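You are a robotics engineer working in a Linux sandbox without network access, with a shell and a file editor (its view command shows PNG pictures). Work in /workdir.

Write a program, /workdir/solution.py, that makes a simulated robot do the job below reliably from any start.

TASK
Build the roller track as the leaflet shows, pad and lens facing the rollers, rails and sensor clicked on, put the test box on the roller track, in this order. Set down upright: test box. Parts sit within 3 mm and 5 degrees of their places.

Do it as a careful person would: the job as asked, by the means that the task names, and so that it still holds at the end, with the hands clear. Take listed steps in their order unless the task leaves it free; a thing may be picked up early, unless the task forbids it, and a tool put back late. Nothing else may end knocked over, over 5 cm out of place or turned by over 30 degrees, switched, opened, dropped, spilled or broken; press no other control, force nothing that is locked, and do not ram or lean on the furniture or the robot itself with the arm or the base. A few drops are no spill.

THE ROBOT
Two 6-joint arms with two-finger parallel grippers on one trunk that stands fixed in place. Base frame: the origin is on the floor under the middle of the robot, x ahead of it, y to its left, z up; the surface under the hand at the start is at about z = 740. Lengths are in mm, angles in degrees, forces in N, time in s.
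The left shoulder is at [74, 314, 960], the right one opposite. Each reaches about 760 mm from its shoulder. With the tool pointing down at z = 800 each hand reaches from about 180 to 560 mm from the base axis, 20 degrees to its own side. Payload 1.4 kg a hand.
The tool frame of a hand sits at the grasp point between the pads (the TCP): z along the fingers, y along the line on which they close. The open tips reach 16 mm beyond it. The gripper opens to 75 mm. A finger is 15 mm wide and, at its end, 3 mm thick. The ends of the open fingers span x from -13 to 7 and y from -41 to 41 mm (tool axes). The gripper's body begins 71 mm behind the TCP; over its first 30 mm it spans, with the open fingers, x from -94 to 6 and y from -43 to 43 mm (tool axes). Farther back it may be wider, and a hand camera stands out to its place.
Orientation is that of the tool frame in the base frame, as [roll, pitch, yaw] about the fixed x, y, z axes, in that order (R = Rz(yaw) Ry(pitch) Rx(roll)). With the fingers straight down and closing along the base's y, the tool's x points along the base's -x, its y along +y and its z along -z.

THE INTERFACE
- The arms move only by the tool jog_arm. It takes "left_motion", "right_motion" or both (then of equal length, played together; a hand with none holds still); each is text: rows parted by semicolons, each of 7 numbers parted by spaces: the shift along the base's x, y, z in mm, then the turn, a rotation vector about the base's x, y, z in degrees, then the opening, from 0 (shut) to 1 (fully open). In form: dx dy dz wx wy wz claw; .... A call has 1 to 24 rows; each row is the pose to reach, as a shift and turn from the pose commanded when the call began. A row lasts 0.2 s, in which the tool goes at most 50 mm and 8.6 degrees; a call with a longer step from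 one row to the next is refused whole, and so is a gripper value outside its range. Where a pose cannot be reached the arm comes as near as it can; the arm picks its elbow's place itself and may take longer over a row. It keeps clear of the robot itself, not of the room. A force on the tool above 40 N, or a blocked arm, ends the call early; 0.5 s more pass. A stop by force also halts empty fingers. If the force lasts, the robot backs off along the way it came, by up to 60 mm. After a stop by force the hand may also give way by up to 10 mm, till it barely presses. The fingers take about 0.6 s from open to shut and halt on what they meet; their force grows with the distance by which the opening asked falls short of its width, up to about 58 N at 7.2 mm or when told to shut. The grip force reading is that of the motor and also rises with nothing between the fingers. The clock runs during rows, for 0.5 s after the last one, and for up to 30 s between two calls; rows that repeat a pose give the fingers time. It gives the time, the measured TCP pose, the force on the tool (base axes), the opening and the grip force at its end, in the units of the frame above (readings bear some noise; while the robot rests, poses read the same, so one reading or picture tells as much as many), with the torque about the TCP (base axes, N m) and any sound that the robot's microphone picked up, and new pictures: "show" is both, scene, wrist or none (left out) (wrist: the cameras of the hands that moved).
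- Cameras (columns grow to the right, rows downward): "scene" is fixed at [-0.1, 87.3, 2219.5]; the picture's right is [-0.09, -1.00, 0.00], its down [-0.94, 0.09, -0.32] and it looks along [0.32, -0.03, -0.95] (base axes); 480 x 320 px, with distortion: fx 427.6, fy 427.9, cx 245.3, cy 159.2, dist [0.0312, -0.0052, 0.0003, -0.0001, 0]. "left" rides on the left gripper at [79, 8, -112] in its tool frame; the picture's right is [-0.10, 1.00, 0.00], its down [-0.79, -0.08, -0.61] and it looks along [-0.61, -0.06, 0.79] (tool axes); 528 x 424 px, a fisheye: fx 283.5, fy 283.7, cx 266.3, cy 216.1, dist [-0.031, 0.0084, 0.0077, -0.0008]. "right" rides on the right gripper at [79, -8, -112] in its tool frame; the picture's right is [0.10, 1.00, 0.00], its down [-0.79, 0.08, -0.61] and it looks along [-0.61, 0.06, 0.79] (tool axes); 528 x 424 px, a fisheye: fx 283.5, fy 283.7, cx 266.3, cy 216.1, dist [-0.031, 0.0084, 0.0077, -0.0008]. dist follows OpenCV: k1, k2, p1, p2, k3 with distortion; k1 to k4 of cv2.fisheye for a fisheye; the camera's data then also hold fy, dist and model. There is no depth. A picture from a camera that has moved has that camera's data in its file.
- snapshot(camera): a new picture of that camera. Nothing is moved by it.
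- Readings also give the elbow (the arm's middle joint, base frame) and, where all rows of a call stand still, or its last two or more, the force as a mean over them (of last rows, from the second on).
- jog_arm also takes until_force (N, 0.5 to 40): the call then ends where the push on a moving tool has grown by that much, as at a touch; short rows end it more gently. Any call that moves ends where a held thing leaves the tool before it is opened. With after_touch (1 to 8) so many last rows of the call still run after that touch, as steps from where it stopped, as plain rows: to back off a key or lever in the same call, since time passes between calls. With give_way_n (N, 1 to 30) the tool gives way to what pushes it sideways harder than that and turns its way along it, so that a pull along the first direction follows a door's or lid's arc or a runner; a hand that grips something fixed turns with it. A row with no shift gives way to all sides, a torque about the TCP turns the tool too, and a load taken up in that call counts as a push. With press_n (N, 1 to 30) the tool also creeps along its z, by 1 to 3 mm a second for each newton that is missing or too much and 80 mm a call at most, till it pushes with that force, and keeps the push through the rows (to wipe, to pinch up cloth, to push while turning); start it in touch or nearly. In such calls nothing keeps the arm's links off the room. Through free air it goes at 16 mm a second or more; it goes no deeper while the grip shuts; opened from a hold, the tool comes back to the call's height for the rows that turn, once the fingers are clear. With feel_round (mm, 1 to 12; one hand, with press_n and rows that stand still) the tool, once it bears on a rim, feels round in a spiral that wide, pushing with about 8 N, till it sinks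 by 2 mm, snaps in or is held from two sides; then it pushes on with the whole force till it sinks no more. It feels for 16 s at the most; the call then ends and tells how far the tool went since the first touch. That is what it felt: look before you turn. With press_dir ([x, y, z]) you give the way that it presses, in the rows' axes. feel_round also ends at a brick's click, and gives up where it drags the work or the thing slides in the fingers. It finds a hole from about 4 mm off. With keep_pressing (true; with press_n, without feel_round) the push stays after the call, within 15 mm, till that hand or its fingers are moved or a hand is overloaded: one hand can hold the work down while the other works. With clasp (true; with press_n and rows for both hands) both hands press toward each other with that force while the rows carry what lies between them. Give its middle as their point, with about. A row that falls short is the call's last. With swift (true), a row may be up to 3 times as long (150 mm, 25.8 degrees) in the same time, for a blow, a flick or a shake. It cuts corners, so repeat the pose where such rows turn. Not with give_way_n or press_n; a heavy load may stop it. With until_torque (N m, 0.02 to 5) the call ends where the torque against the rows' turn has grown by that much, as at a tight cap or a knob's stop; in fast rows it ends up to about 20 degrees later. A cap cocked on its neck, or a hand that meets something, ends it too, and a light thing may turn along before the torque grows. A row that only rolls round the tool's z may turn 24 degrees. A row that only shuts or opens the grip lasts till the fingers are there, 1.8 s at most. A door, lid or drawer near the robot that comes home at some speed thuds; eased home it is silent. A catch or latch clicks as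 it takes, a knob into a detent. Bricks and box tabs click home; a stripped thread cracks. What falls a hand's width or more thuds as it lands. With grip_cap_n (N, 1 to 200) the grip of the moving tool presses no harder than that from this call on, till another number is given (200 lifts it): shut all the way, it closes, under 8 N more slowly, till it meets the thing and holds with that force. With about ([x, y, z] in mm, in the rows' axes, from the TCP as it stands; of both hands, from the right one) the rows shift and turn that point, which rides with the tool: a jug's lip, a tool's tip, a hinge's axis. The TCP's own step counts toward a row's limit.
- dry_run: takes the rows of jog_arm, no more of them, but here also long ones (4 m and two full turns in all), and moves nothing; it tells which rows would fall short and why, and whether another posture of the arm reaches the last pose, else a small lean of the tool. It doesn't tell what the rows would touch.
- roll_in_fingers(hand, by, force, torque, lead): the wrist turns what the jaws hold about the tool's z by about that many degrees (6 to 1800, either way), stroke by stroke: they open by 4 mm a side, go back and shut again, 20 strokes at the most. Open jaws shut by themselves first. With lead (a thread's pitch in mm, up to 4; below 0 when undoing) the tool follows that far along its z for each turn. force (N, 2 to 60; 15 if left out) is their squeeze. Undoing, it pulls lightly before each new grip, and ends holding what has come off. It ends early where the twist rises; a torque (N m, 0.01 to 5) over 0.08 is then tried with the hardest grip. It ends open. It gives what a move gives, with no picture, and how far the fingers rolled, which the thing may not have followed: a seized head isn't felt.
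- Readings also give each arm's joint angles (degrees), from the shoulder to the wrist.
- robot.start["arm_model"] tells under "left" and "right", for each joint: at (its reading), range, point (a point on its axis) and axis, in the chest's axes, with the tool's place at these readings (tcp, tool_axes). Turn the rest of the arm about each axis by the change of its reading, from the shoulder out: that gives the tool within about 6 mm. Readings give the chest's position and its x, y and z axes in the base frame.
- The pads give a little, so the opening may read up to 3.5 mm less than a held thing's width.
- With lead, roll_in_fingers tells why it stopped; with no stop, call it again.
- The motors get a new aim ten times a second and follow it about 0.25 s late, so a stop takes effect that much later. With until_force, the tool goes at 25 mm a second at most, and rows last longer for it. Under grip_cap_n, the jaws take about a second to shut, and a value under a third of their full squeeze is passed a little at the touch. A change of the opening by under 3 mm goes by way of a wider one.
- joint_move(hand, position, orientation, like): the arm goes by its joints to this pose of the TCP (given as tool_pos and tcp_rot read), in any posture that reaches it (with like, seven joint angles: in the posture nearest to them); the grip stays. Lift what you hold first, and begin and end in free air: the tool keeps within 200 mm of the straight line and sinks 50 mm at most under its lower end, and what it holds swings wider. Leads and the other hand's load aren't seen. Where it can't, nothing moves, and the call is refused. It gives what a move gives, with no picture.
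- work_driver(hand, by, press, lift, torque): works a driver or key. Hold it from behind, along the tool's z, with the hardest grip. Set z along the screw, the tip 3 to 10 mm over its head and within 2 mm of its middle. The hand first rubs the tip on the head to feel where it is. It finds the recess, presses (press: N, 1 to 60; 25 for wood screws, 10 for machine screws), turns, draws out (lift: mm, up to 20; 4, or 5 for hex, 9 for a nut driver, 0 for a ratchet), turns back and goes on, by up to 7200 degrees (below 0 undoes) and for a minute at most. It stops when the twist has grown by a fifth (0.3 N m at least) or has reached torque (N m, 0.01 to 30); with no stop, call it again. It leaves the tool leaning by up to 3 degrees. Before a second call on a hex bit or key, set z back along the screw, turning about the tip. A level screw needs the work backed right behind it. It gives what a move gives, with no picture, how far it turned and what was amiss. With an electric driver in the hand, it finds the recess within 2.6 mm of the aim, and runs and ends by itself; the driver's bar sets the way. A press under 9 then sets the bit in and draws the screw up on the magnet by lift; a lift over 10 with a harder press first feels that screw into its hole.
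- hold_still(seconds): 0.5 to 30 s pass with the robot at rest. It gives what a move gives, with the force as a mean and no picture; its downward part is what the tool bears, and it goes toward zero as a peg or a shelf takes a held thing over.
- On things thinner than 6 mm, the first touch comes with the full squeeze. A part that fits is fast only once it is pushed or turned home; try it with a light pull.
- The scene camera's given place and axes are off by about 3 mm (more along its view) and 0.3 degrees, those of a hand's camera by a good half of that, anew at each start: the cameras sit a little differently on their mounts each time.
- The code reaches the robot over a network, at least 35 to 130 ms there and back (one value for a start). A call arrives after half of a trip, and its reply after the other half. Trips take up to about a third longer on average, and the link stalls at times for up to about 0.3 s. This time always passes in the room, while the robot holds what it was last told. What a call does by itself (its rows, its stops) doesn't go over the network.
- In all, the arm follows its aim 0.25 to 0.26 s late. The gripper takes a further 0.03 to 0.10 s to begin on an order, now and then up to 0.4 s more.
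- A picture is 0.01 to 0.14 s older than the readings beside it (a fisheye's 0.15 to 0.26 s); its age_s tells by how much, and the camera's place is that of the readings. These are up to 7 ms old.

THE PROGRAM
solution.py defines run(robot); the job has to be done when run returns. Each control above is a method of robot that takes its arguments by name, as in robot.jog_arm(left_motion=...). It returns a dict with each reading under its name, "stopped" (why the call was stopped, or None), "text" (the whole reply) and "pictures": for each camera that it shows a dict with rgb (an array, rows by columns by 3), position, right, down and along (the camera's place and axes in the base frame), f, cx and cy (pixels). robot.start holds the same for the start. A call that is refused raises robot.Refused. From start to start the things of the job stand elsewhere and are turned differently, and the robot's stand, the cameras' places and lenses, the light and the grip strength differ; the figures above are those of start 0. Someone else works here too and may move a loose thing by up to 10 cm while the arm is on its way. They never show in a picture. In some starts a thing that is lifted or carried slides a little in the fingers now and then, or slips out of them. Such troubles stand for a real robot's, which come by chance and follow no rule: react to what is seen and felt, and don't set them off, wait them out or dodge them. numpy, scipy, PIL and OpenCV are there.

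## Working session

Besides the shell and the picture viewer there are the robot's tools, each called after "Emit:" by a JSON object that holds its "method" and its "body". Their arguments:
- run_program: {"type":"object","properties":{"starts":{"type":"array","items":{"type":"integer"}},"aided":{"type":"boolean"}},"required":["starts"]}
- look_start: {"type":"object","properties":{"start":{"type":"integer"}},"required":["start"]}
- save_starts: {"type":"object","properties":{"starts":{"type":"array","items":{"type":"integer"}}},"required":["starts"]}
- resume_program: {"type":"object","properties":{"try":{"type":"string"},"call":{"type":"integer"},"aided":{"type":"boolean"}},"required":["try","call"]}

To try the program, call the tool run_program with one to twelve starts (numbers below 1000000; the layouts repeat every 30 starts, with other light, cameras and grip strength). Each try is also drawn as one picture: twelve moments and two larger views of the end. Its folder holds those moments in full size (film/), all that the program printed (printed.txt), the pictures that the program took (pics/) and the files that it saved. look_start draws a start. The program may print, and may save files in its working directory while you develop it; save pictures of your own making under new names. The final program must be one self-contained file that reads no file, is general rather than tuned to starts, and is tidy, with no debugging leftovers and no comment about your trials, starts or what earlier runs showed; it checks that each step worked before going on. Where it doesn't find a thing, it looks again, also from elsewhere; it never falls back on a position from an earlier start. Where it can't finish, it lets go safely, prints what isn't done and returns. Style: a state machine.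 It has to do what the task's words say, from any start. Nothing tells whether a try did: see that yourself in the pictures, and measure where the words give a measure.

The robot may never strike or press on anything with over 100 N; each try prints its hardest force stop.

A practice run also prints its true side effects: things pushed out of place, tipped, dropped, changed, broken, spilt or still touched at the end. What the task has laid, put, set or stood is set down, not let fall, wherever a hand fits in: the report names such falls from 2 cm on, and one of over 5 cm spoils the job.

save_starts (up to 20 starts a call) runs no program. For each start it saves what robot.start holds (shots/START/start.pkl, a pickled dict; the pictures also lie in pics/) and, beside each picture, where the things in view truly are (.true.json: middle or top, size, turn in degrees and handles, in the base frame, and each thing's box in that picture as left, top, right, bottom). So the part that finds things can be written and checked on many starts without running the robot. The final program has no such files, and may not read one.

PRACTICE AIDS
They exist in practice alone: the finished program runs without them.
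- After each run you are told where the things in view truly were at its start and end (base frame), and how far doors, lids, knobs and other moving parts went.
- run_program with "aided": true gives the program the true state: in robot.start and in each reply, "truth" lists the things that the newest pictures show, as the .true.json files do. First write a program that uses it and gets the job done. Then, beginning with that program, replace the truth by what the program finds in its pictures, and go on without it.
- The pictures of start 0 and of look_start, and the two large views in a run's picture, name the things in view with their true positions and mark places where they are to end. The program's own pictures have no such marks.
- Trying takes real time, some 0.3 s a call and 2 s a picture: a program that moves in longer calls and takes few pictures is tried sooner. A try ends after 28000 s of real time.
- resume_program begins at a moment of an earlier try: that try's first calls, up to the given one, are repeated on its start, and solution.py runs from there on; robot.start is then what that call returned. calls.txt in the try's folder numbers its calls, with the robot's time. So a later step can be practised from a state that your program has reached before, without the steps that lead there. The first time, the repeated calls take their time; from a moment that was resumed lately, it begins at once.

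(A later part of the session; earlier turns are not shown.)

```bash
cd /workdir/dev; cat src/p1_geometry.py src/p2_models.py
```

```text
"""Builds the roller track of the leaflet and sets the test box on it.

The scene camera maps the table. Each part is then carried by a planned grasp; the hand camera fits
edge models of the part and of the frame, and the arm is steered by their difference.
Lengths are in mm, angles in degrees; poses are 4 x 4 matrices in the base frame.
"""
import cv2
import numpy as np
from scipy.spatial.transform import Rotation

TABLE = 740.0


class Trouble(Exception):
    """A step did not have the effect that it should have."""


# ---------------------------------------------------------------------------------------------
# Poses
# ---------------------------------------------------------------------------------------------

def rot(vector):
    return Rotation.from_rotvec(np.asarray(vector, float), degrees=True).as_matrix()


def rvec(R):
    return Rotation.from_matrix(R).as_rotvec(degrees=True)


def pose(p=(0, 0, 0), R=np.eye(3)):
    p, R = np.asarray(p, float), np.asarray(R, float)
    T = np.zeros(np.broadcast_shapes(p.shape[:-1], R.shape[:-2]) + (4, 4))
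    T[..., :3, :3], T[..., :3, 3], T[..., 3, 3] = R, p, 1
    return T


def turn(x=0, y=0, z=0):
    return pose(R=rot((x, y, z)))


def flat(x, y, yaw, z=TABLE):
    return pose((x, y, z), rot((0, 0, yaw)))


def raised(T, height):
    return pose((0, 0, height)) @ T


def inv(T):
    R = np.swapaxes(T[..., :3, :3], -1, -2)
    return pose(-(R @ T[..., :3, 3:])[..., 0], R)


def carry(T, points):
    """The points (n x 3) as moved by a pose, or by each of a stack of poses."""
    moved = np.asarray(points, float) @ np.swapaxes(T[..., :3, :3], -1, -2)
    return moved + (T[..., None, :3, 3] if T.ndim > 2 else T[:3, 3])


def twist(d):
    d = np.asarray(d, float)
    return pose(d[..., :3], rot(d[..., 3:]))


def untwist(T):
    return np.concatenate([T[..., :3, 3], rvec(T[..., :3, :3])], -1)


def difference(A, B):
    """The shift and the rotation vector, in base axes, that lead from pose A to pose B."""
    return np.concatenate([B[..., :3, 3] - A[..., :3, 3],
                           rvec(B[..., :3, :3] @ np.swapaxes(A[..., :3, :3], -1, -2))], -1)


def displaced(T, d):
    """The inverse of difference: T shifted and turned about its own origin."""
    d = np.asarray(d, float)
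    return pose(T[..., :3, 3] + d[..., :3], rot(d[..., 3:]) @ T[..., :3, :3])


def norm(v):
    return np.linalg.norm(v, axis=-1)


def grid(*axes):
    return np.stack(np.meshgrid(*axes, indexing='ij'), -1).reshape(-1, len(axes)).astype(float)


def span(reach, step):
    count = int(reach / step)
    return np.arange(-count, count + 1) * step


# ---------------------------------------------------------------------------------------------
# Kinematics. A posture is (azimuth, wrist radius, wrist height, pitch, roll, spin).
# ---------------------------------------------------------------------------------------------

SIDE = {'left': 1, 'right': -1}
DOWN = np.diag([-1.0, 1.0, -1.0])
WRIST = np.array([44.0, 0.0, 166.3])
UPPER_ARM, FOREARM, FOREARM_BEND, WRIST_LINK = 264.0, 252.24, 13.76, 74.0
JOINT_LOW = np.array([-148, -88, FOREARM_BEND, -88, 2, -118])
JOINT_HIGH = np.array([173, 118, 175, 88, 178, 118])


def shoulder(hand):
    return np.array([60.0, 300.0 * SIDE[hand], 960.0])


def posture_of(hand, T):
    M = T[..., :3, :3] @ DOWN
    w = T[..., :3, 3] - T[..., :3, :3] @ WRIST - shoulder(hand)
    az = np.arctan2(w[..., 1], w[..., 0])
    c, s = np.cos(az)[..., None], np.sin(az)[..., None]
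    ahead, across = c * M[..., 0, :] + s * M[..., 1, :], c * M[..., 1, :] - s * M[..., 0, :]
    return np.stack([np.degrees(az), np.hypot(w[..., 0], w[..., 1]), w[..., 2],
                     np.degrees(np.arctan2(ahead[..., 2], M[..., 2, 2])),
                     -np.degrees(np.arcsin(np.clip(across[..., 2], -1, 1))),
                     np.degrees(np.arctan2(across[..., 0], across[..., 1]))], -1)


def in_arm_plane(hand, u, radius, height):
    az = np.radians(u[..., 0])
    return shoulder(hand) + np.stack([radius * np.cos(az), radius * np.sin(az), height], -1)


def tool_of(hand, u):
    R = (rot(u[..., :1] * [0, 0, 1]) @ Rotation.from_euler('YXZ', u[..., 3:], degrees=True).as_matrix() @ DOWN)
    return pose(in_arm_plane(hand, u, u[..., 1], u[..., 2]) + R @ WRIST, R)


def forearm_end(u):
    pitch = np.radians(u[..., 3])
    return u[..., 1] + WRIST_LINK * np.sin(pitch), u[..., 2] + WRIST_LINK * np.cos(pitch)


def joints_of(hand, u):
    """Joint angles of a posture; one that is out of reach gets a straight elbow."""
    radius, height = forearm_end(u)
    d = np.clip(np.hypot(radius - 20, height), 30, UPPER_ARM + FOREARM - 1e-6)
    bend = np.degrees(np.arccos((d * d - UPPER_ARM ** 2 - FOREARM ** 2) / (2 * UPPER_ARM * FOREARM)))
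    lean = np.degrees(np.arctan2(radius - 20, height)
                      - np.arccos((d * d + UPPER_ARM ** 2 - FOREARM ** 2) / (2 * d * UPPER_ARM)))
    elbow, s = bend + FOREARM_BEND, SIDE[hand]
    return np.stack([-s * u[..., 0], lean, elbow, u[..., 3] - lean - elbow + 180,
                     90 + s * u[..., 4], s * u[..., 5]], -1)


def joint_room(hand, u):
    """How far the joint that is nearest to its end is from it."""
    q = joints_of(hand, u)
    room = np.minimum(q - JOINT_LOW, JOINT_HIGH - q)
    room[..., 2] -= 12
    return room.min(-1)


def tool_at(hand, q):
    s, lean, fore = SIDE[hand], np.radians(q[..., 1]), np.radians(q[..., 1] + q[..., 2] - FOREARM_BEND)
    pitch = q[..., 1] + q[..., 2] + q[..., 3] - 180
    radius = 20 + UPPER_ARM * np.sin(lean) + FOREARM * np.sin(fore) - WRIST_LINK * np.sin(np.radians(pitch))
    height = UPPER_ARM * np.cos(lean) + FOREARM * np.cos(fore) - WRIST_LINK * np.cos(np.radians(pitch))
    return tool_of(hand, np.stack([-s * q[..., 0], radius, height, pitch, s * (q[..., 4] - 90), s * q[..., 5]], -1))


def joint_jacobian(hand, q):
    """Shift and turn of the tool for one degree of each joint."""
    return difference(tool_at(hand, q), tool_at(hand, q + 0.01 * np.eye(6))).T / 0.01


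# ---------------------------------------------------------------------------------------------
# Models. The frame's x runs along the track toward the end stop, its y toward the sensor post.
# A part's origin is its middle; built in, its axes are those of the frame.
# ---------------------------------------------------------------------------------------------

def box_edges(box, skip=()):
    """The edges of a box (x0, x1, y0, y1, z0, z1), less those of the faces in skip, such as 'z0'."""
    limits = np.reshape(box, (3, 2)).astype(float)
    edges = []
    for axis in range(3):
        i, j = (axis + 1) % 3, (axis + 2) % 3
        for m, n in ((0, 0), (0, 1), (1, 0), (1, 1)):
            if f'{"xyz"[i]}{m}' not in skip and f'{"xyz"[j]}{n}' not in skip:
                ends = np.zeros((2, 3))
                ends[:, axis], ends[:, i], ends[:, j] = limits[axis], limits[i, m], limits[j, n]
                edges.append(ends)
    return edges


def centred(x, y, z):
    return -x, x, -y, y, -z, z


class Shape:
    """A body as a camera sees it: boxes and cylinders that hide things, and the edges that show.

    A cylinder is (axis, middle, radius, half length), a ring is (axis, middle, radius).
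    """

    def __init__(self, boxes=(), cylinders=(), lines=(), rings=(), step=2.5):
        self.boxes = np.sort(np.array(boxes, float).reshape(-1, 3, 2), axis=2)
        self.cylinders = [(axis, np.array(middle, float), radius, half) for axis, middle, radius, half in cylinders]
        points, tangents = [np.zeros((0, 3))], [np.zeros((0, 3))]
        for a, b in np.array(lines, float):
            count = max(1, round(norm(b - a) / step))
            points.append(a + np.outer((np.arange(count) + 0.5) / count, b - a))
            tangents.append(np.tile((b - a) / norm(b - a), (count, 1)))
        for axis, middle, radius in rings:
            angle = np.linspace(0, 2 * np.pi, max(12, round(2 * np.pi * radius / step)), endpoint=False)[:, None]
            e1, e2 = np.eye(3)[(axis + 1) % 3], np.eye(3)[(axis + 2) % 3]
            points.append(middle + radius * (np.cos(angle) * e1 + np.sin(angle) * e2))
            tangents.append(np.cos(angle) * e2 - np.sin(angle) * e1)
        self.points, self.tangents = np.vstack(points), np.vstack(tangents)

    @classmethod
    def union(cls, members):
        """One shape from pairs of a shape and its offset."""
        whole = cls()
        whole.boxes = np.vstack([s.boxes + np.reshape(at, (3, 1)) for s, at in members])
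        whole.cylinders = [(a, middle + at, r, h) for s, at in members for a, middle, r, h in s.cylinders]
        whole.points = np.vstack([s.points + at for s, at in members])
        whole.tangents = np.vstack([s.tangents for s, _ in members])
        return whole

    def outline(self, eye):
        """Edge points and their directions, with the cylinders' silhouettes as seen from eye."""
        points, tangents = [self.points], [self.tangents]
        for axis, middle, radius, half in self.cylinders:
            along = np.eye(3)[axis]
            toward = (eye - middle) * (1 - along)
            ratio = min(radius / norm(toward), 0.99)
            toward /= norm(toward)
            count = max(2, round(half / 1.5))
            line = middle + radius * ratio * toward + np.outer((2 * np.arange(count) + 1) / count - 1, half * along)
            side = radius * np.sqrt(1 - ratio ** 2) * np.cross(along, toward)
            points += [line + side, line - side]
            tangents.append(np.tile(along, (2 * count, 1)))
        return np.vstack(points), np.vstack(tangents)

    def hides(self, eye, points, grow=-0.15):
        """Which of the points lie behind the body."""
        ray = points - eye
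        ray[np.abs(ray) < 1e-9] = 1e-9
        end = 1 - 0.3 / norm(ray)
        a = (self.boxes[:, :, 0] - grow - eye) / ray[:, None]
        b = (self.boxes[:, :, 1] + grow - eye) / ray[:, None]
        enter, leave = np.minimum(a, b).max(2), np.maximum(a, b).min(2)
        hidden = ((enter < leave) & (enter < end[:, None]) & (leave > 0)).any(1)
        for axis, middle, radius, half in self.cylinders:
            origin, across = eye - middle, [(axis + 1) % 3, (axis + 2) % 3]
            square, mixed = (ray[:, across] ** 2).sum(1), ray[:, across] @ origin[across]
            root = mixed ** 2 - square * (origin[across] @ origin[across] - (radius + grow) ** 2)
            root = np.sqrt(np.maximum(root, 0))
            a, b = (-half - grow - origin[axis]) / ray[:, axis], (half + grow - origin[axis]) / ray[:, axis]
            enter = np.maximum((-mixed - root) / square, np.minimum(a, b))
            leave = np.minimum((root - mixed) / square, np.maximum(a, b))
            hidden |= (enter < leave) & (enter < end) & (leave > 0)
        return hidden


SLOT_X = (np.arange(7) - 3) * 42.0
BRAKE_SLOT = 5
PLATE_TOP, AXLE_HEIGHT, CRADLE_AXLE_HEIGHT = 57.5, 43.5, 26.0


def slotted_wall(x0, x1, y0, y1, z0, top, slots, chamfer):
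    """Boxes and edges of a wall along x with slots (x, half width, bottom) cut into its top."""
    boxes, start = [], x0
    corners, skipped = [(x0, z0), (x0, top)], []
    for x, half, bottom in slots:
        boxes += [(start, x - half, y0, y1, z0, top - chamfer / 2), (x - half, x + half, y0, y1, z0, bottom)]
        start = x + half
        skipped += [len(corners), len(corners) + 4]
        corners += [(x - half - chamfer, top), (x - half, top - chamfer), (x - half, bottom),
                    (x + half, bottom), (x + half, top - chamfer), (x + half + chamfer, top)]
    boxes.append((start, x1, y0, y1, z0, top - chamfer / 2))
    corners += [(x1, top), (x1, z0)]
    lines = [[(x, y0, z), (x, y1, z)] for x, z in corners]
    for y in (y0, y1):
        lines += [[(a[0], y, a[1]), (b[0], y, b[1])]
                  for i, (a, b) in enumerate(zip(corners, corners[1:])) if i not in skipped]
    return boxes, lines


def frame_shape():
    boxes, lines, cylinders, rings = [], [], [], []
    slots = [(x, 4.4, 39.5) for x in SLOT_X] + [(161, 7.6, 27.5)]
    for s in (1, -1):
        wall, edges = slotted_wall(-156, 187, 62 * s, 72 * s, 1, PLATE_TOP, slots, 1.5)
        flange = (-156, 187, 72 * s, 86.6 * s, 0, 2.5)
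        boxes += wall + [flange]
        lines += edges + box_edges(flange, ['y0', 'z0']) + [[(-156, 62 * s, 1), (187, 62 * s, 1)]]
        cylinders += [(2, (x, 67 * s, 64.2), 2.9, 6.7) for x in (-105, 105)]
        rings += [(2, (x, 67 * s, 70.9), 2.9) for x in (-105, 105)]
    for box, skip in (((-150.8, -135.6, -62, 62, 1, 16.7), ['y0', 'y1']), ((127.2, 142.4, -62, 62, 1, 16.7), ['y0', 'y1']),
                      ((49.4, 76.7, 87.3, 112.5, 0, 57.2), ['z0']), ((59.3, 66.7, 96.3, 103.7, 57.2, 68.2), [])):
        boxes.append(box)
        lines += box_edges(box, skip)
    return Shape(boxes, cylinders, lines, rings)


def cradle_shape():
    base = (-145, 145, -78, 78, 0, 7)
    boxes, lines = [base], box_edges(base)
    for s in (1, -1):
        wall, edges = slotted_wall(-145, 145, 62 * s, 72 * s, 7, 29, [(x, 4.5, 22) for x in SLOT_X], 0.01)
        boxes, lines = boxes + wall, lines + [e for e in edges if e[0][2] > 28.995 or e[1][2] > 28.995]
    return Shape(boxes, lines=lines, step=3)


def roller_shape():
    ends = (1, -1)
    return Shape(cylinders=[(1, (0, 0, 0), 12.5, 58)] + [(1, (0, 65 * s, 0), 4, 7) for s in ends],
                 rings=[(1, (0, y * s, 0), radius) for s in ends for y, radius in ((58, 12.3), (72, 3.9))])


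def block_shape(half, extra=None, rings=(), step=2.5):
    boxes = [centred(*half)] + ([extra] if extra else [])
    return Shape(boxes, lines=[edge for box in boxes for edge in box_edges(box)], rings=rings, step=step)


class Kind:
    """What is known beforehand about one sort of part.

    half: half its size. solids: rounded boxes (middle, half size, radius) to keep clear of.
    grips: (closing axis, grip point, width, cost). turns: the turns that leave it as it was.
    marks: (colour, points) that tell its front from its back. entry: how far it sinks into its seat.
    """

    def __init__(self, name, colour, half, shape, grips, entry, turns=(0, 180), solids=None, marks=(),
                 gap=10.0, squeeze=200, click=False, eye=None):
        self.name, self.colour, self.half, self.shape = name, colour, np.array(half, float), shape
        self.grips, self.entry, self.marks = grips, entry, marks
        self.gap, self.squeeze, self.click, self.eye = gap, squeeze, click, eye
        self.turns = [turn(z=angle) for angle in turns]
        self.solids = solids or [((0, 0, 0), half, 0)]
        self.round = solids is not None


def roller_kind(name, colour):
    return Kind(name, colour, (12.5, 72, 12.5), roller_shape(), entry=18, gap=5.5,
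                grips=[(0, (0, y, z), 25, abs(y) / 10 + (z - 3) / 2) for y in (0, -22, 22) for z in (3, 9)],
                solids=[((0, 0, 0), (0, 49, 0), 12.5), ((0, 0, 0), (0, 68, 0), 4)])


ROLLER = roller_kind('track roller', 'grey')
BRAKE = roller_kind('brake roller', 'blue')
RAIL = Kind('guide rail', 'blue', (142.5, 7, 13), entry=13.5, click=True,
            shape=block_shape((142.3, 7, 13), rings=[(2, (x, 0, 13), 3.85) for x in (-105, 105)] * 2, step=2),
            grips=[(1, (x, 0, 8), 14, (x / 32) ** 2) for x in span(90, 15)], eye=(105, 0, 13))
STOP = Kind('end stop', 'yellow', (7, 76, 31), entry=30, turns=[0],
            shape=block_shape((6.8, 75.5, 31), (-10.8, -6.8, -44, 44, -1, 25)),
            grips=[(0, (-2, y, 21), 18, abs(y) / 10) for y in (0, -25, 25)],
            marks=[('dark', grid([-11], span(36, 9), [4, 12, 20])), ('dark', grid([-9], span(36, 3), [25.1]))])
SENSOR = Kind('photo sensor', 'orange', (11, 9, 25), entry=11, turns=[0], click=True,
              shape=block_shape((10.6, 8.8, 25), rings=[(2, (0, 3, 26), 1.8)], step=1.2),
              grips=[(0, (0, 0, 15), 22, 0), (1, (0, -0.5, 15), 19, 6)],
              marks=[('green', grid(span(0.8, 0.8), 3 + span(0.8, 0.8), [26]))])
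BOX = Kind('test box', 'brown', (65, 27.5, 35), entry=0, squeeze=30, shape=block_shape((64.6, 27.2, 35), step=3),
           grips=[(1, (x, 0, 19), 55, abs(x) / 3) for x in (0, -20, 20)])
FRAME, CRADLE = frame_shape(), cradle_shape()

FRAME_SOLIDS = ([((15.5, y, 29), (171.5, 5, 28.7), 0) for y in (-67, 67)]
                + [((x, y, 58), (0, 0, 10.5), 3) for x in (-105, 105) for y in (-67, 67)]
                + [((x, 0, 8), (8, 62, 8.5), 0) for x in (-143, 135)]
                + [((63, 100, 29), (14, 12.5, 28.5), 0), ((63, 100, 63), (4, 4, 5.5), 0)])
CRADLE_SOLIDS = [((0, 0, 3.5), (145, 78, 3.5), 0)] + [((0, y, 14.5), (145, 5, 14.5), 0) for y in (-67, 67)]


def leaflet_steps():
    """The leaflet's order of work: each step is a kind of part and its seats in the frame."""
    return [(ROLLER, [pose((x, 0, AXLE_HEIGHT)) for x in np.delete(SLOT_X, BRAKE_SLOT)]),
            (BRAKE, [pose((SLOT_X[BRAKE_SLOT], 0, AXLE_HEIGHT))]),
            (RAIL, [pose((0, y, 71)) for y in (67, -67)]),
            (STOP, [pose((161, 0, 59))]),
            (SENSOR, [pose((63, 100, 83))]),
            (BOX, [pose((0, 0, 91))])]


# The gripper, in tool axes. A finger's section is (z, thickness, x of its back edge).
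FINGER = np.array([(16, 3.0, -6), (14, 3.1, -6.1), (8, 4.15, -13.2), (0, 5.6, -21.1), (-10, 7.3, -29.1),
                   (-22, 12.1, -39.1), (-34, 17.1, -49.1), (-46, 22.1, -62), (-58, 24.5, -88)])
FINGER_FRONT, FULL_OPENING = 6.5, 75.0
MOUNT = {'left': pose((79, 7.8, -111.7), rot((-28.46, -31.37, 91.74))),
         'right': pose((79, -7.8, -111.7), rot((-30.58, -27.71, 81.06)))}


def finger_shape(opening):
    """The edges of the fingers that stand out against the table."""
    lines = []
    for s in (1, -1):
        outer = [(6, s * (opening / 2 + thick), z) for z, thick, _ in FINGER[1:-1]]
        back = [(x, s * (opening / 2 + 0.04 * (16 - z)), z) for z, _, x in FINGER[1:-2]]
        tip = [(3, s * (opening / 2 + 0.5), 21.3), (3, s * (opening / 2 + 2), 21.3)]
        lines += [*zip(outer, outer[1:]), *zip(back, back[1:])] + 4 * [tip]
    return Shape(lines=lines, step=1.5)


def gripper_balls(opening):
    """Balls (x, y, z, radius) that fill the gripper."""
    balls = []
    for z in (14.5, 11, 7, 2, -4, -11, -19, -28, -38, -48):
        thick, back = (np.interp(-z, -FINGER[:, 0], FINGER[:, i]) for i in (1, 2))
        y = opening / 2 + 0.04 * (16 - z) + thick / 2
        for x in np.linspace(back + thick / 2, FINGER_FRONT - thick / 2, 4 if z > 5 or z < -30 else 5):
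            balls += [(x, y, z, thick / 2), (x, -y, z, thick / 2)]
    balls += [(x, y, -72, 17) for x in (-79, -56, -32, -9) for y in (-35, 0, 35)]
    balls += [(-44, 0, z, 33) for z in (-100, -130, -166)]
    balls += [(x, 0, -120, 15) for x in (5, 30, 55)] + [(85, 0, -120, 25)]
    return np.array(balls)


def arm_balls(hand, u):
    """Balls that fill the wrist and the forearm, for a stack of postures."""
    pitch, lean = np.radians(u[:, 3]), np.radians(joints_of(hand, u)[:, 1])
    end, elbow = np.array(forearm_end(u)), np.array([20 + UPPER_ARM * np.sin(lean), UPPER_ARM * np.cos(lean)])
    motor = np.array([u[:, 1] + 65 * np.cos(pitch), u[:, 2] - 65 * np.sin(pitch)])
    middles = [motor] + [end + (elbow - end) * part for part in (0, 0.25, 0.5)]
    return np.stack([in_arm_plane(hand, u, *m) for m in middles], 1), np.array([36, 45, 45, 45])
```

```bash
cd /workdir/dev; cat src/p3_vision.py src/p4_arm.py
```

```text
# ---------------------------------------------------------------------------------------------
# Edge fitting. M is always the pose of a shape in the camera's axes.
# ---------------------------------------------------------------------------------------------

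def sample(image, uv):
    uv = np.asarray(uv, np.float32)
    return cv2.remap(image, uv[..., 0], uv[..., 1], cv2.INTER_LINEAR, borderMode=cv2.BORDER_REPLICATE)


class View:
    """A picture, its camera, and a mask of the pixels that the robot does not cover."""

    def __init__(self, picture):
        self.rgb = np.ascontiguousarray(picture['rgb'])
        self.smooth = cv2.GaussianBlur(self.rgb.astype(np.float32), (0, 0), 0.6)
        self.focal = np.array([picture['f'], picture.get('fy', picture['f'])])
        self.centre = np.array([picture['cx'], picture['cy']])
        self.bend, self.fisheye = np.asarray(picture['dist'], float), picture.get('model') == 'fisheye'
        U, _, Vt = np.linalg.svd(np.array([picture['right'], picture['down'], picture['along']], float).T)
        self.T = pose(picture['position'], U @ Vt)
        self.free = np.ones(self.rgb.shape[:2], np.uint8)
        if self.fisheye:
            rows, columns = np.indices(self.free.shape)
            self.free[np.hypot(columns - self.centre[0], rows - self.centre[1]) > 1.02 * self.focal[0]] = 0

    def project(self, P):
        k = self.bend
        if self.fisheye:
            radius = np.maximum(np.hypot(P[..., 0], P[..., 1]), 1e-9)
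            angle = np.minimum(np.arctan2(radius, P[..., 2]), 1.5)
            s = angle * angle
            scale = angle * (1 + s * (k[0] + s * (k[1] + s * (k[2] + s * k[3])))) / radius
            return P[..., :2] * scale[..., None] * self.focal + self.centre
        q = P[..., :2] / np.maximum(P[..., 2:], 1.0)
        s = np.minimum((q * q).sum(-1, keepdims=True), 2.0)
        skew = 2 * q * (q @ k[[3, 2]])[..., None] + s * k[[3, 2]]
        return (q * (1 + s * (k[0] + s * (k[1] + s * k[4]))) + skew) * self.focal + self.centre

    def pixels(self, points):
        """Where points of the base frame show."""
        return self.project(carry(inv(self.T), points))

    def sees(self, uv):
        height, width = self.free.shape
        u, v = np.rint(uv[..., 0]).astype(int), np.rint(uv[..., 1]).astype(int)
        inside = (u > 2) & (v > 2) & (u < width - 3) & (v < height - 3)
        return inside & (self.free[np.clip(v, 0, height - 1), np.clip(u, 0, width - 1)] > 0)

    def cover(self, P, margin):
        """Takes the convex outline of points in camera axes out of the free pixels."""
        hull = cv2.convexHull(np.rint(np.clip(self.project(P), -2000, 2000)).astype(np.int32))
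        cv2.fillConvexPoly(self.free, hull, 0)
        cv2.polylines(self.free, [hull], True, 0, 2 * margin + 1)

    def cover_gripper(self, mount, opening):
        to_camera = inv(mount)
        for side in (1, -1):
            sections = []
            for z, thick, back in FINGER:
                inner = opening / 2 + 0.04 * (16 - z)
                sections.append([(FINGER_FRONT, side * inner, z), (FINGER_FRONT, side * (inner + thick), z),
                                 (back, side * inner, z), (back, side * (inner + 3), z)])
            sections.append([(x, y, -66) for x, y, _ in sections[-1]])
            for pair in zip(sections, sections[1:]):
                self.cover(carry(to_camera, np.vstack(pair)), 2)
        for y in span(42, 14):
            self.cover(carry(to_camera, grid([-94, 6], [y - 7, y + 7], [-62, -90, -140])), 4)


def visible_edges(view, shape, M, others=()):
    """The shape's edge points that show, their pixels and the edges' normals there."""
    eye = inv(M)[:3, 3]
    points, tangents = shape.outline(eye)
    P = carry(M, points)
    uv = view.project(P)
    step = view.project(P + 0.2 * tangents @ M[:3, :3].T) - uv
    keep = np.flatnonzero(view.sees(uv) & (norm(step) * norm(P) > 0.06 * view.focal[0]))
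    keep = keep[~shape.hides(eye, points[keep])]
    for other, M_other in others:
        back = inv(M_other)
        keep = keep[~other.hides(back[:3, 3], carry(back, P[keep]), 1.0)]
    return points[keep], uv[keep], step[keep][:, ::-1] * [-1, 1] / norm(step[keep])[:, None]


def edges_near(view, uv, normal, reach):
    """Offsets and strengths of the picture's four strongest edges along each normal."""
    offsets = np.arange(-reach - 2, reach + 3.0)
    line = uv[:, None] + offsets[:, None] * normal[:, None]
    aside = 1.2 * normal[:, None, ::-1] * [1, -1]
    profile = sum(sample(view.smooth, line + k * aside) for k in (-1, 0, 1)) / 3
    slope = np.sqrt(((profile[:, 2:] - profile[:, :-2]) ** 2).mean(2)) / 2
    a, b, c = slope[:, :-2], slope[:, 1:-1], slope[:, 2:]
    peaks = np.where((b >= a) & (b > c) & view.sees(line[:, 2:-2]), b, 0)
    places = offsets[2:-2] + 0.5 * (a - c) / np.minimum(a - 2 * b + c, -1e-6)
    best = np.argsort(-peaks, axis=1)[:, :4]
    return np.take_along_axis(places, best, 1), np.take_along_axis(peaks, best, 1)


def soft_match(offsets, strengths, sigma):
    weights = np.clip((strengths - 1.5) / 5, 0, 1) * np.exp(-0.5 * np.minimum((offsets / sigma) ** 2, 60))
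    total = weights.sum(1)
    return (weights * offsets).sum(1) / np.maximum(total, 1e-9), total / (total + 0.15)


def edge_maps(view, blur):
    """Edge strength in eight directions."""
    gx, gy = cv2.Sobel(view.smooth, -1, 1, 0, scale=1 / 8), cv2.Sobel(view.smooth, -1, 0, 1, scale=1 / 8)
    xx, yy, xy = (gx * gx).mean(2), (gy * gy).mean(2), (gx * gy).mean(2)
    strength, angle = np.clip((np.sqrt(xx + yy) - 1.5) / 6, 0, 1) * view.free, np.arctan2(2 * xy, xx - yy)
    return np.stack([cv2.GaussianBlur((strength * np.cos(angle - k * np.pi / 4)).astype(np.float32), (0, 0), blur)
                     for k in range(8)])


def direction_index(normal):
    return np.rint(np.arctan2(normal[..., 1], normal[..., 0]) * 8 / np.pi).astype(int) % 8


def search(view, shape, M, about, moves, others=(), count=3):
    """The best few poses among M moved by each twist in moves, taken in the axes of the pose about."""
    points, uv, normal = visible_edges(view, shape, M, others)
    if len(points) < 8:
        return []
    every = slice(None, None, len(points) // 300 + 1)
    points, uv, direction = points[every], uv[every], direction_index(normal[every])
    maps = edge_maps(view, 1.5)
    flow = (view.project(carry(about @ twist(0.1 * np.eye(6)) @ inv(about) @ M, points)) - uv) * 10
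    u, v = (np.clip(uv[:, i] + 0.5 + moves @ flow[:, :, i], 0, maps.shape[2 - i] - 1).astype(np.int32) for i in (0, 1))
    score = maps[direction, v, u].mean(1)
    found = []
    for _ in range(count):
        best = score.argmax()
        found.append(about @ twist(moves[best]) @ inv(about) @ M)
        score[np.hypot(u[:, ::8] - u[best, ::8], v[:, ::8] - v[best, ::8]).mean(1) < 4] = -1
    return found


class Fit:
    """A shape's fitted pose M, the share of its edge points that found an edge, and their number."""

    def __init__(self, M, share=0.0, count=0):
        self.M, self.share, self.count = M, share, count

    def good(self, share=0.5, count=25):
        return self.share >= share and self.share * self.count >= count


def refine(view, shape, M, expected, about, spread, others=(), sigmas=(3, 2, 1.4, 1, 0.7, 0.7)):
    """Pulls M onto the picture's edges. It may leave expected by spread, in the axes of about."""
    stiffness = np.diag(4 / np.asarray(spread, float) ** 2)
    fit = Fit(M)
    for sigma in sigmas:
        points, uv, normal = visible_edges(view, shape, M, others)
        if len(points) < 8:
            return Fit(M)
        offsets, strengths = edges_near(view, uv, normal, int(2.5 * sigma + 1.5))
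        nudged = view.project(carry(about @ twist(0.01 * np.eye(6)) @ inv(about) @ M, points))
        J = ((nudged - uv) * normal).sum(-1).T / 0.01
        away, step = untwist(inv(about) @ M @ inv(expected) @ about), np.zeros(6)
        for _ in range(4):
            residual, weight = soft_match(offsets - (J @ step)[:, None], strengths, sigma)
            A = J.T * weight / (sigma + 0.5) ** 2
            step += np.linalg.solve(A @ J + stiffness, A @ residual - stiffness @ (away + step))
        M = about @ twist(step) @ inv(about) @ M
        fit = Fit(M, weight.mean(), len(weight))
    return fit


def best_fit(view, shape, starts, expected, about, spread, others=()):
    fits = [refine(view, shape, M, expected, about, spread, others) for M in starts]
    most = max(fit.count for fit in fits)
    return max(fits, key=lambda fit: fit.share * min(fit.count, 0.8 * most))


# ---------------------------------------------------------------------------------------------
# The arms
# ---------------------------------------------------------------------------------------------

JOINT_STIFFNESS = np.array([80, 80, 80, 10, 10, 10]) * 1000 * (np.pi / 180) ** 2   # N mm per degree, per degree
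USUAL_SAG = np.array([0, 0.5, 1.0, 1.0, 0, 0])


class Sightings:
    """Learns from camera fixes how the true tool pose differs from its reading (a Gaussian process)."""

    def __init__(self, hand):
        self.hand, self.places, self.errors, self.weights = hand, [], [], []

    def place(self, T):
        q = joints_of(self.hand, posture_of(self.hand, T))
        map_error = np.eye(6)
        map_error[:3, 3:] = np.cross(np.eye(3), T[:3, 3] - (450, 0, TABLE)).T * np.pi / 180
        return q, joint_jacobian(self.hand, q), map_error * [6, 6, 2, 0.1, 0.1, 0.5]

    @staticmethod
    def covariance(a, b):
        apart = ((a[0] - b[0]) ** 2).sum() / 2
        return (a[1] @ b[1].T * (1.0 + 0.25 * np.exp(-apart / 45 ** 2)) + a[2] @ b[2].T
                + np.diag([0.5] * 3 + [0.02] * 3) * np.exp(-apart / 12 ** 2))

    def error(self, read):
        here = self.place(read)
        return here[1] @ USUAL_SAG + sum(self.covariance(here, p) @ w for p, w in zip(self.places, self.weights))

    def add(self, read, true):
        """The newest fix holds exactly; it replaces those that were made close by."""
        here = self.place(read)
        kept = [i for i, p in enumerate(self.places) if norm(p[0] - here[0]) > 12][-20:]
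        self.places = [self.places[i] for i in kept] + [here]
        self.errors = [self.errors[i] for i in kept] + [difference(read, true) - here[1] @ USUAL_SAG]
        K = np.block([[self.covariance(a, b) for b in self.places] for a in self.places])
        noise = np.r_[([2.0] * 3 + [0.1] * 3) * len(kept), [1e-6] * 6]
        self.weights = np.linalg.solve(K + np.diag(noise), np.concatenate(self.errors)).reshape(-1, 6)


def eased(count):
    """Fractions of a way that start and end gently."""
    speed = np.minimum(np.minimum(np.arange(count), np.arange(count)[::-1]) + 0.6, 2)
    return np.cumsum(speed) / speed.sum()


class Arm:
    """read is the pose that the motors report, aim the one last commanded, true() the best guess."""

    def __init__(self, robot, hand):
        self.robot, self.hand, self.mount = robot, hand, MOUNT[hand]
        self.sightings, self.calibrated = Sightings(hand), False
        self.note(robot.start)
        self.aim, self.claw, self.parked = self.read, min(self.opening / FULL_OPENING, 1), False

    def note(self, reply):
        angles = reply[f'{self.hand}_tcp_rot']
        self.read = pose(reply[f'{self.hand}_tool_pos'], Rotation.from_euler('xyz', angles, degrees=True).as_matrix())
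        self.opening = reply[f'{self.hand}_grip_width']

    def true(self):
        return displaced(self.read, self.sightings.error(self.read))

    def reading_for(self, T):
        read = T
        for _ in range(3):
            read = displaced(T, -self.sightings.error(read))
        return read

    def rows(self, aims):
        return '; '.join(' '.join(f'{value:.3f}' for value in (*row, self.claw)) for row in difference(self.aim, aims))

    def play(self, aims, **options):
        """Commands the poses one after the other; gives the text of the last reply."""
        for first in range(0, len(aims), 24):
            part = aims[first:first + 24]
            reply = self.robot.jog_arm(**{f'{self.hand}_motion': self.rows(part)}, **options)
            self.note(reply)
            self.aim, self.parked = part[-1], False
            if reply['stopped'] or 'short by' in reply['text']:
                self.aim = self.read
                raise Trouble(f'the {self.hand} arm stopped: {reply["stopped"] or "out of reach"}')
        return reply['text']

    def aim_at(self, aim, step=25.0):
        way = difference(self.aim, aim)
        count = int(max(norm(way[:3]) / step, norm(way[3:]) / 5) + 0.7) + 1
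        return self.play(displaced(self.aim, eased(count)[:, None] * way))

    def move(self, T, step=25.0):
        """A straight move to a true pose. The command keeps its lead over the reading."""
        return self.aim_at(displaced(self.aim, difference(self.read, self.reading_for(T))), step)

    def follow(self, way, pace=1.0):
        """Plays way(fractions), a path of readings, in as few rows as the pace allows."""
        for count in range(2, 200):
            aims = np.concatenate([self.aim[None], way(eased(count))])
            steps = difference(aims[:-1], aims[1:])
            if norm(steps[:, :3]).max() < 48 * pace and norm(steps[:, 3:]).max() < 8.4 * pace:
                break
        self.play(aims[1:])
        self.aim = displaced(self.aim, 0.3 * difference(self.aim, self.read))

    def loaded(self, aim, force):
        """The aim at which the soft joints add a push straight down."""
        q = joints_of(self.hand, posture_of(self.hand, aim))
        return displaced(aim, difference(tool_at(self.hand, q), tool_at(
            self.hand, q - force * joint_jacobian(self.hand, q)[2] / JOINT_STIFFNESS)))

    def set_opening(self, opening, **options):
        self.claw = float(np.clip(opening / FULL_OPENING, 0, 1))
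        return self.play(self.aim[None], **options)

    def allowed(self, way):
        """Whether the controller would let the arm through these readings."""
        reply = self.robot.dry_run(**{f'{self.hand}_motion': self.rows(way)})
        return 'short' not in reply['text']

    def calibrate(self, view):
        """Finds from the fingers' edges how the camera sits on its mount."""
        shape, M = finger_shape(self.opening), inv(self.mount)
        starts = search(view, shape, M, np.eye(4), grid(span(4, 1), span(4, 1), span(3, 1.5), [0], [0], [0]))
        fit = best_fit(view, shape, starts, M, np.eye(4), (1.2, 1.2, 1.0, 0.12, 0.12, 0.12))
        if fit.good(0.6):
            self.mount, self.calibrated = inv(fit.M), True

    def look(self):
        view = View(self.robot.snapshot(camera=self.hand)['pictures'][self.hand])
        if not self.calibrated:
            self.calibrate(view)
        view.cover_gripper(self.mount, self.opening)
        view.T = self.true() @ self.mount
        return view

    def anchor(self, view, T):
        """Takes T as the true pose of the camera in this view."""
        view.T = T
        self.sightings.add(self.read, T @ inv(self.mount))
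```

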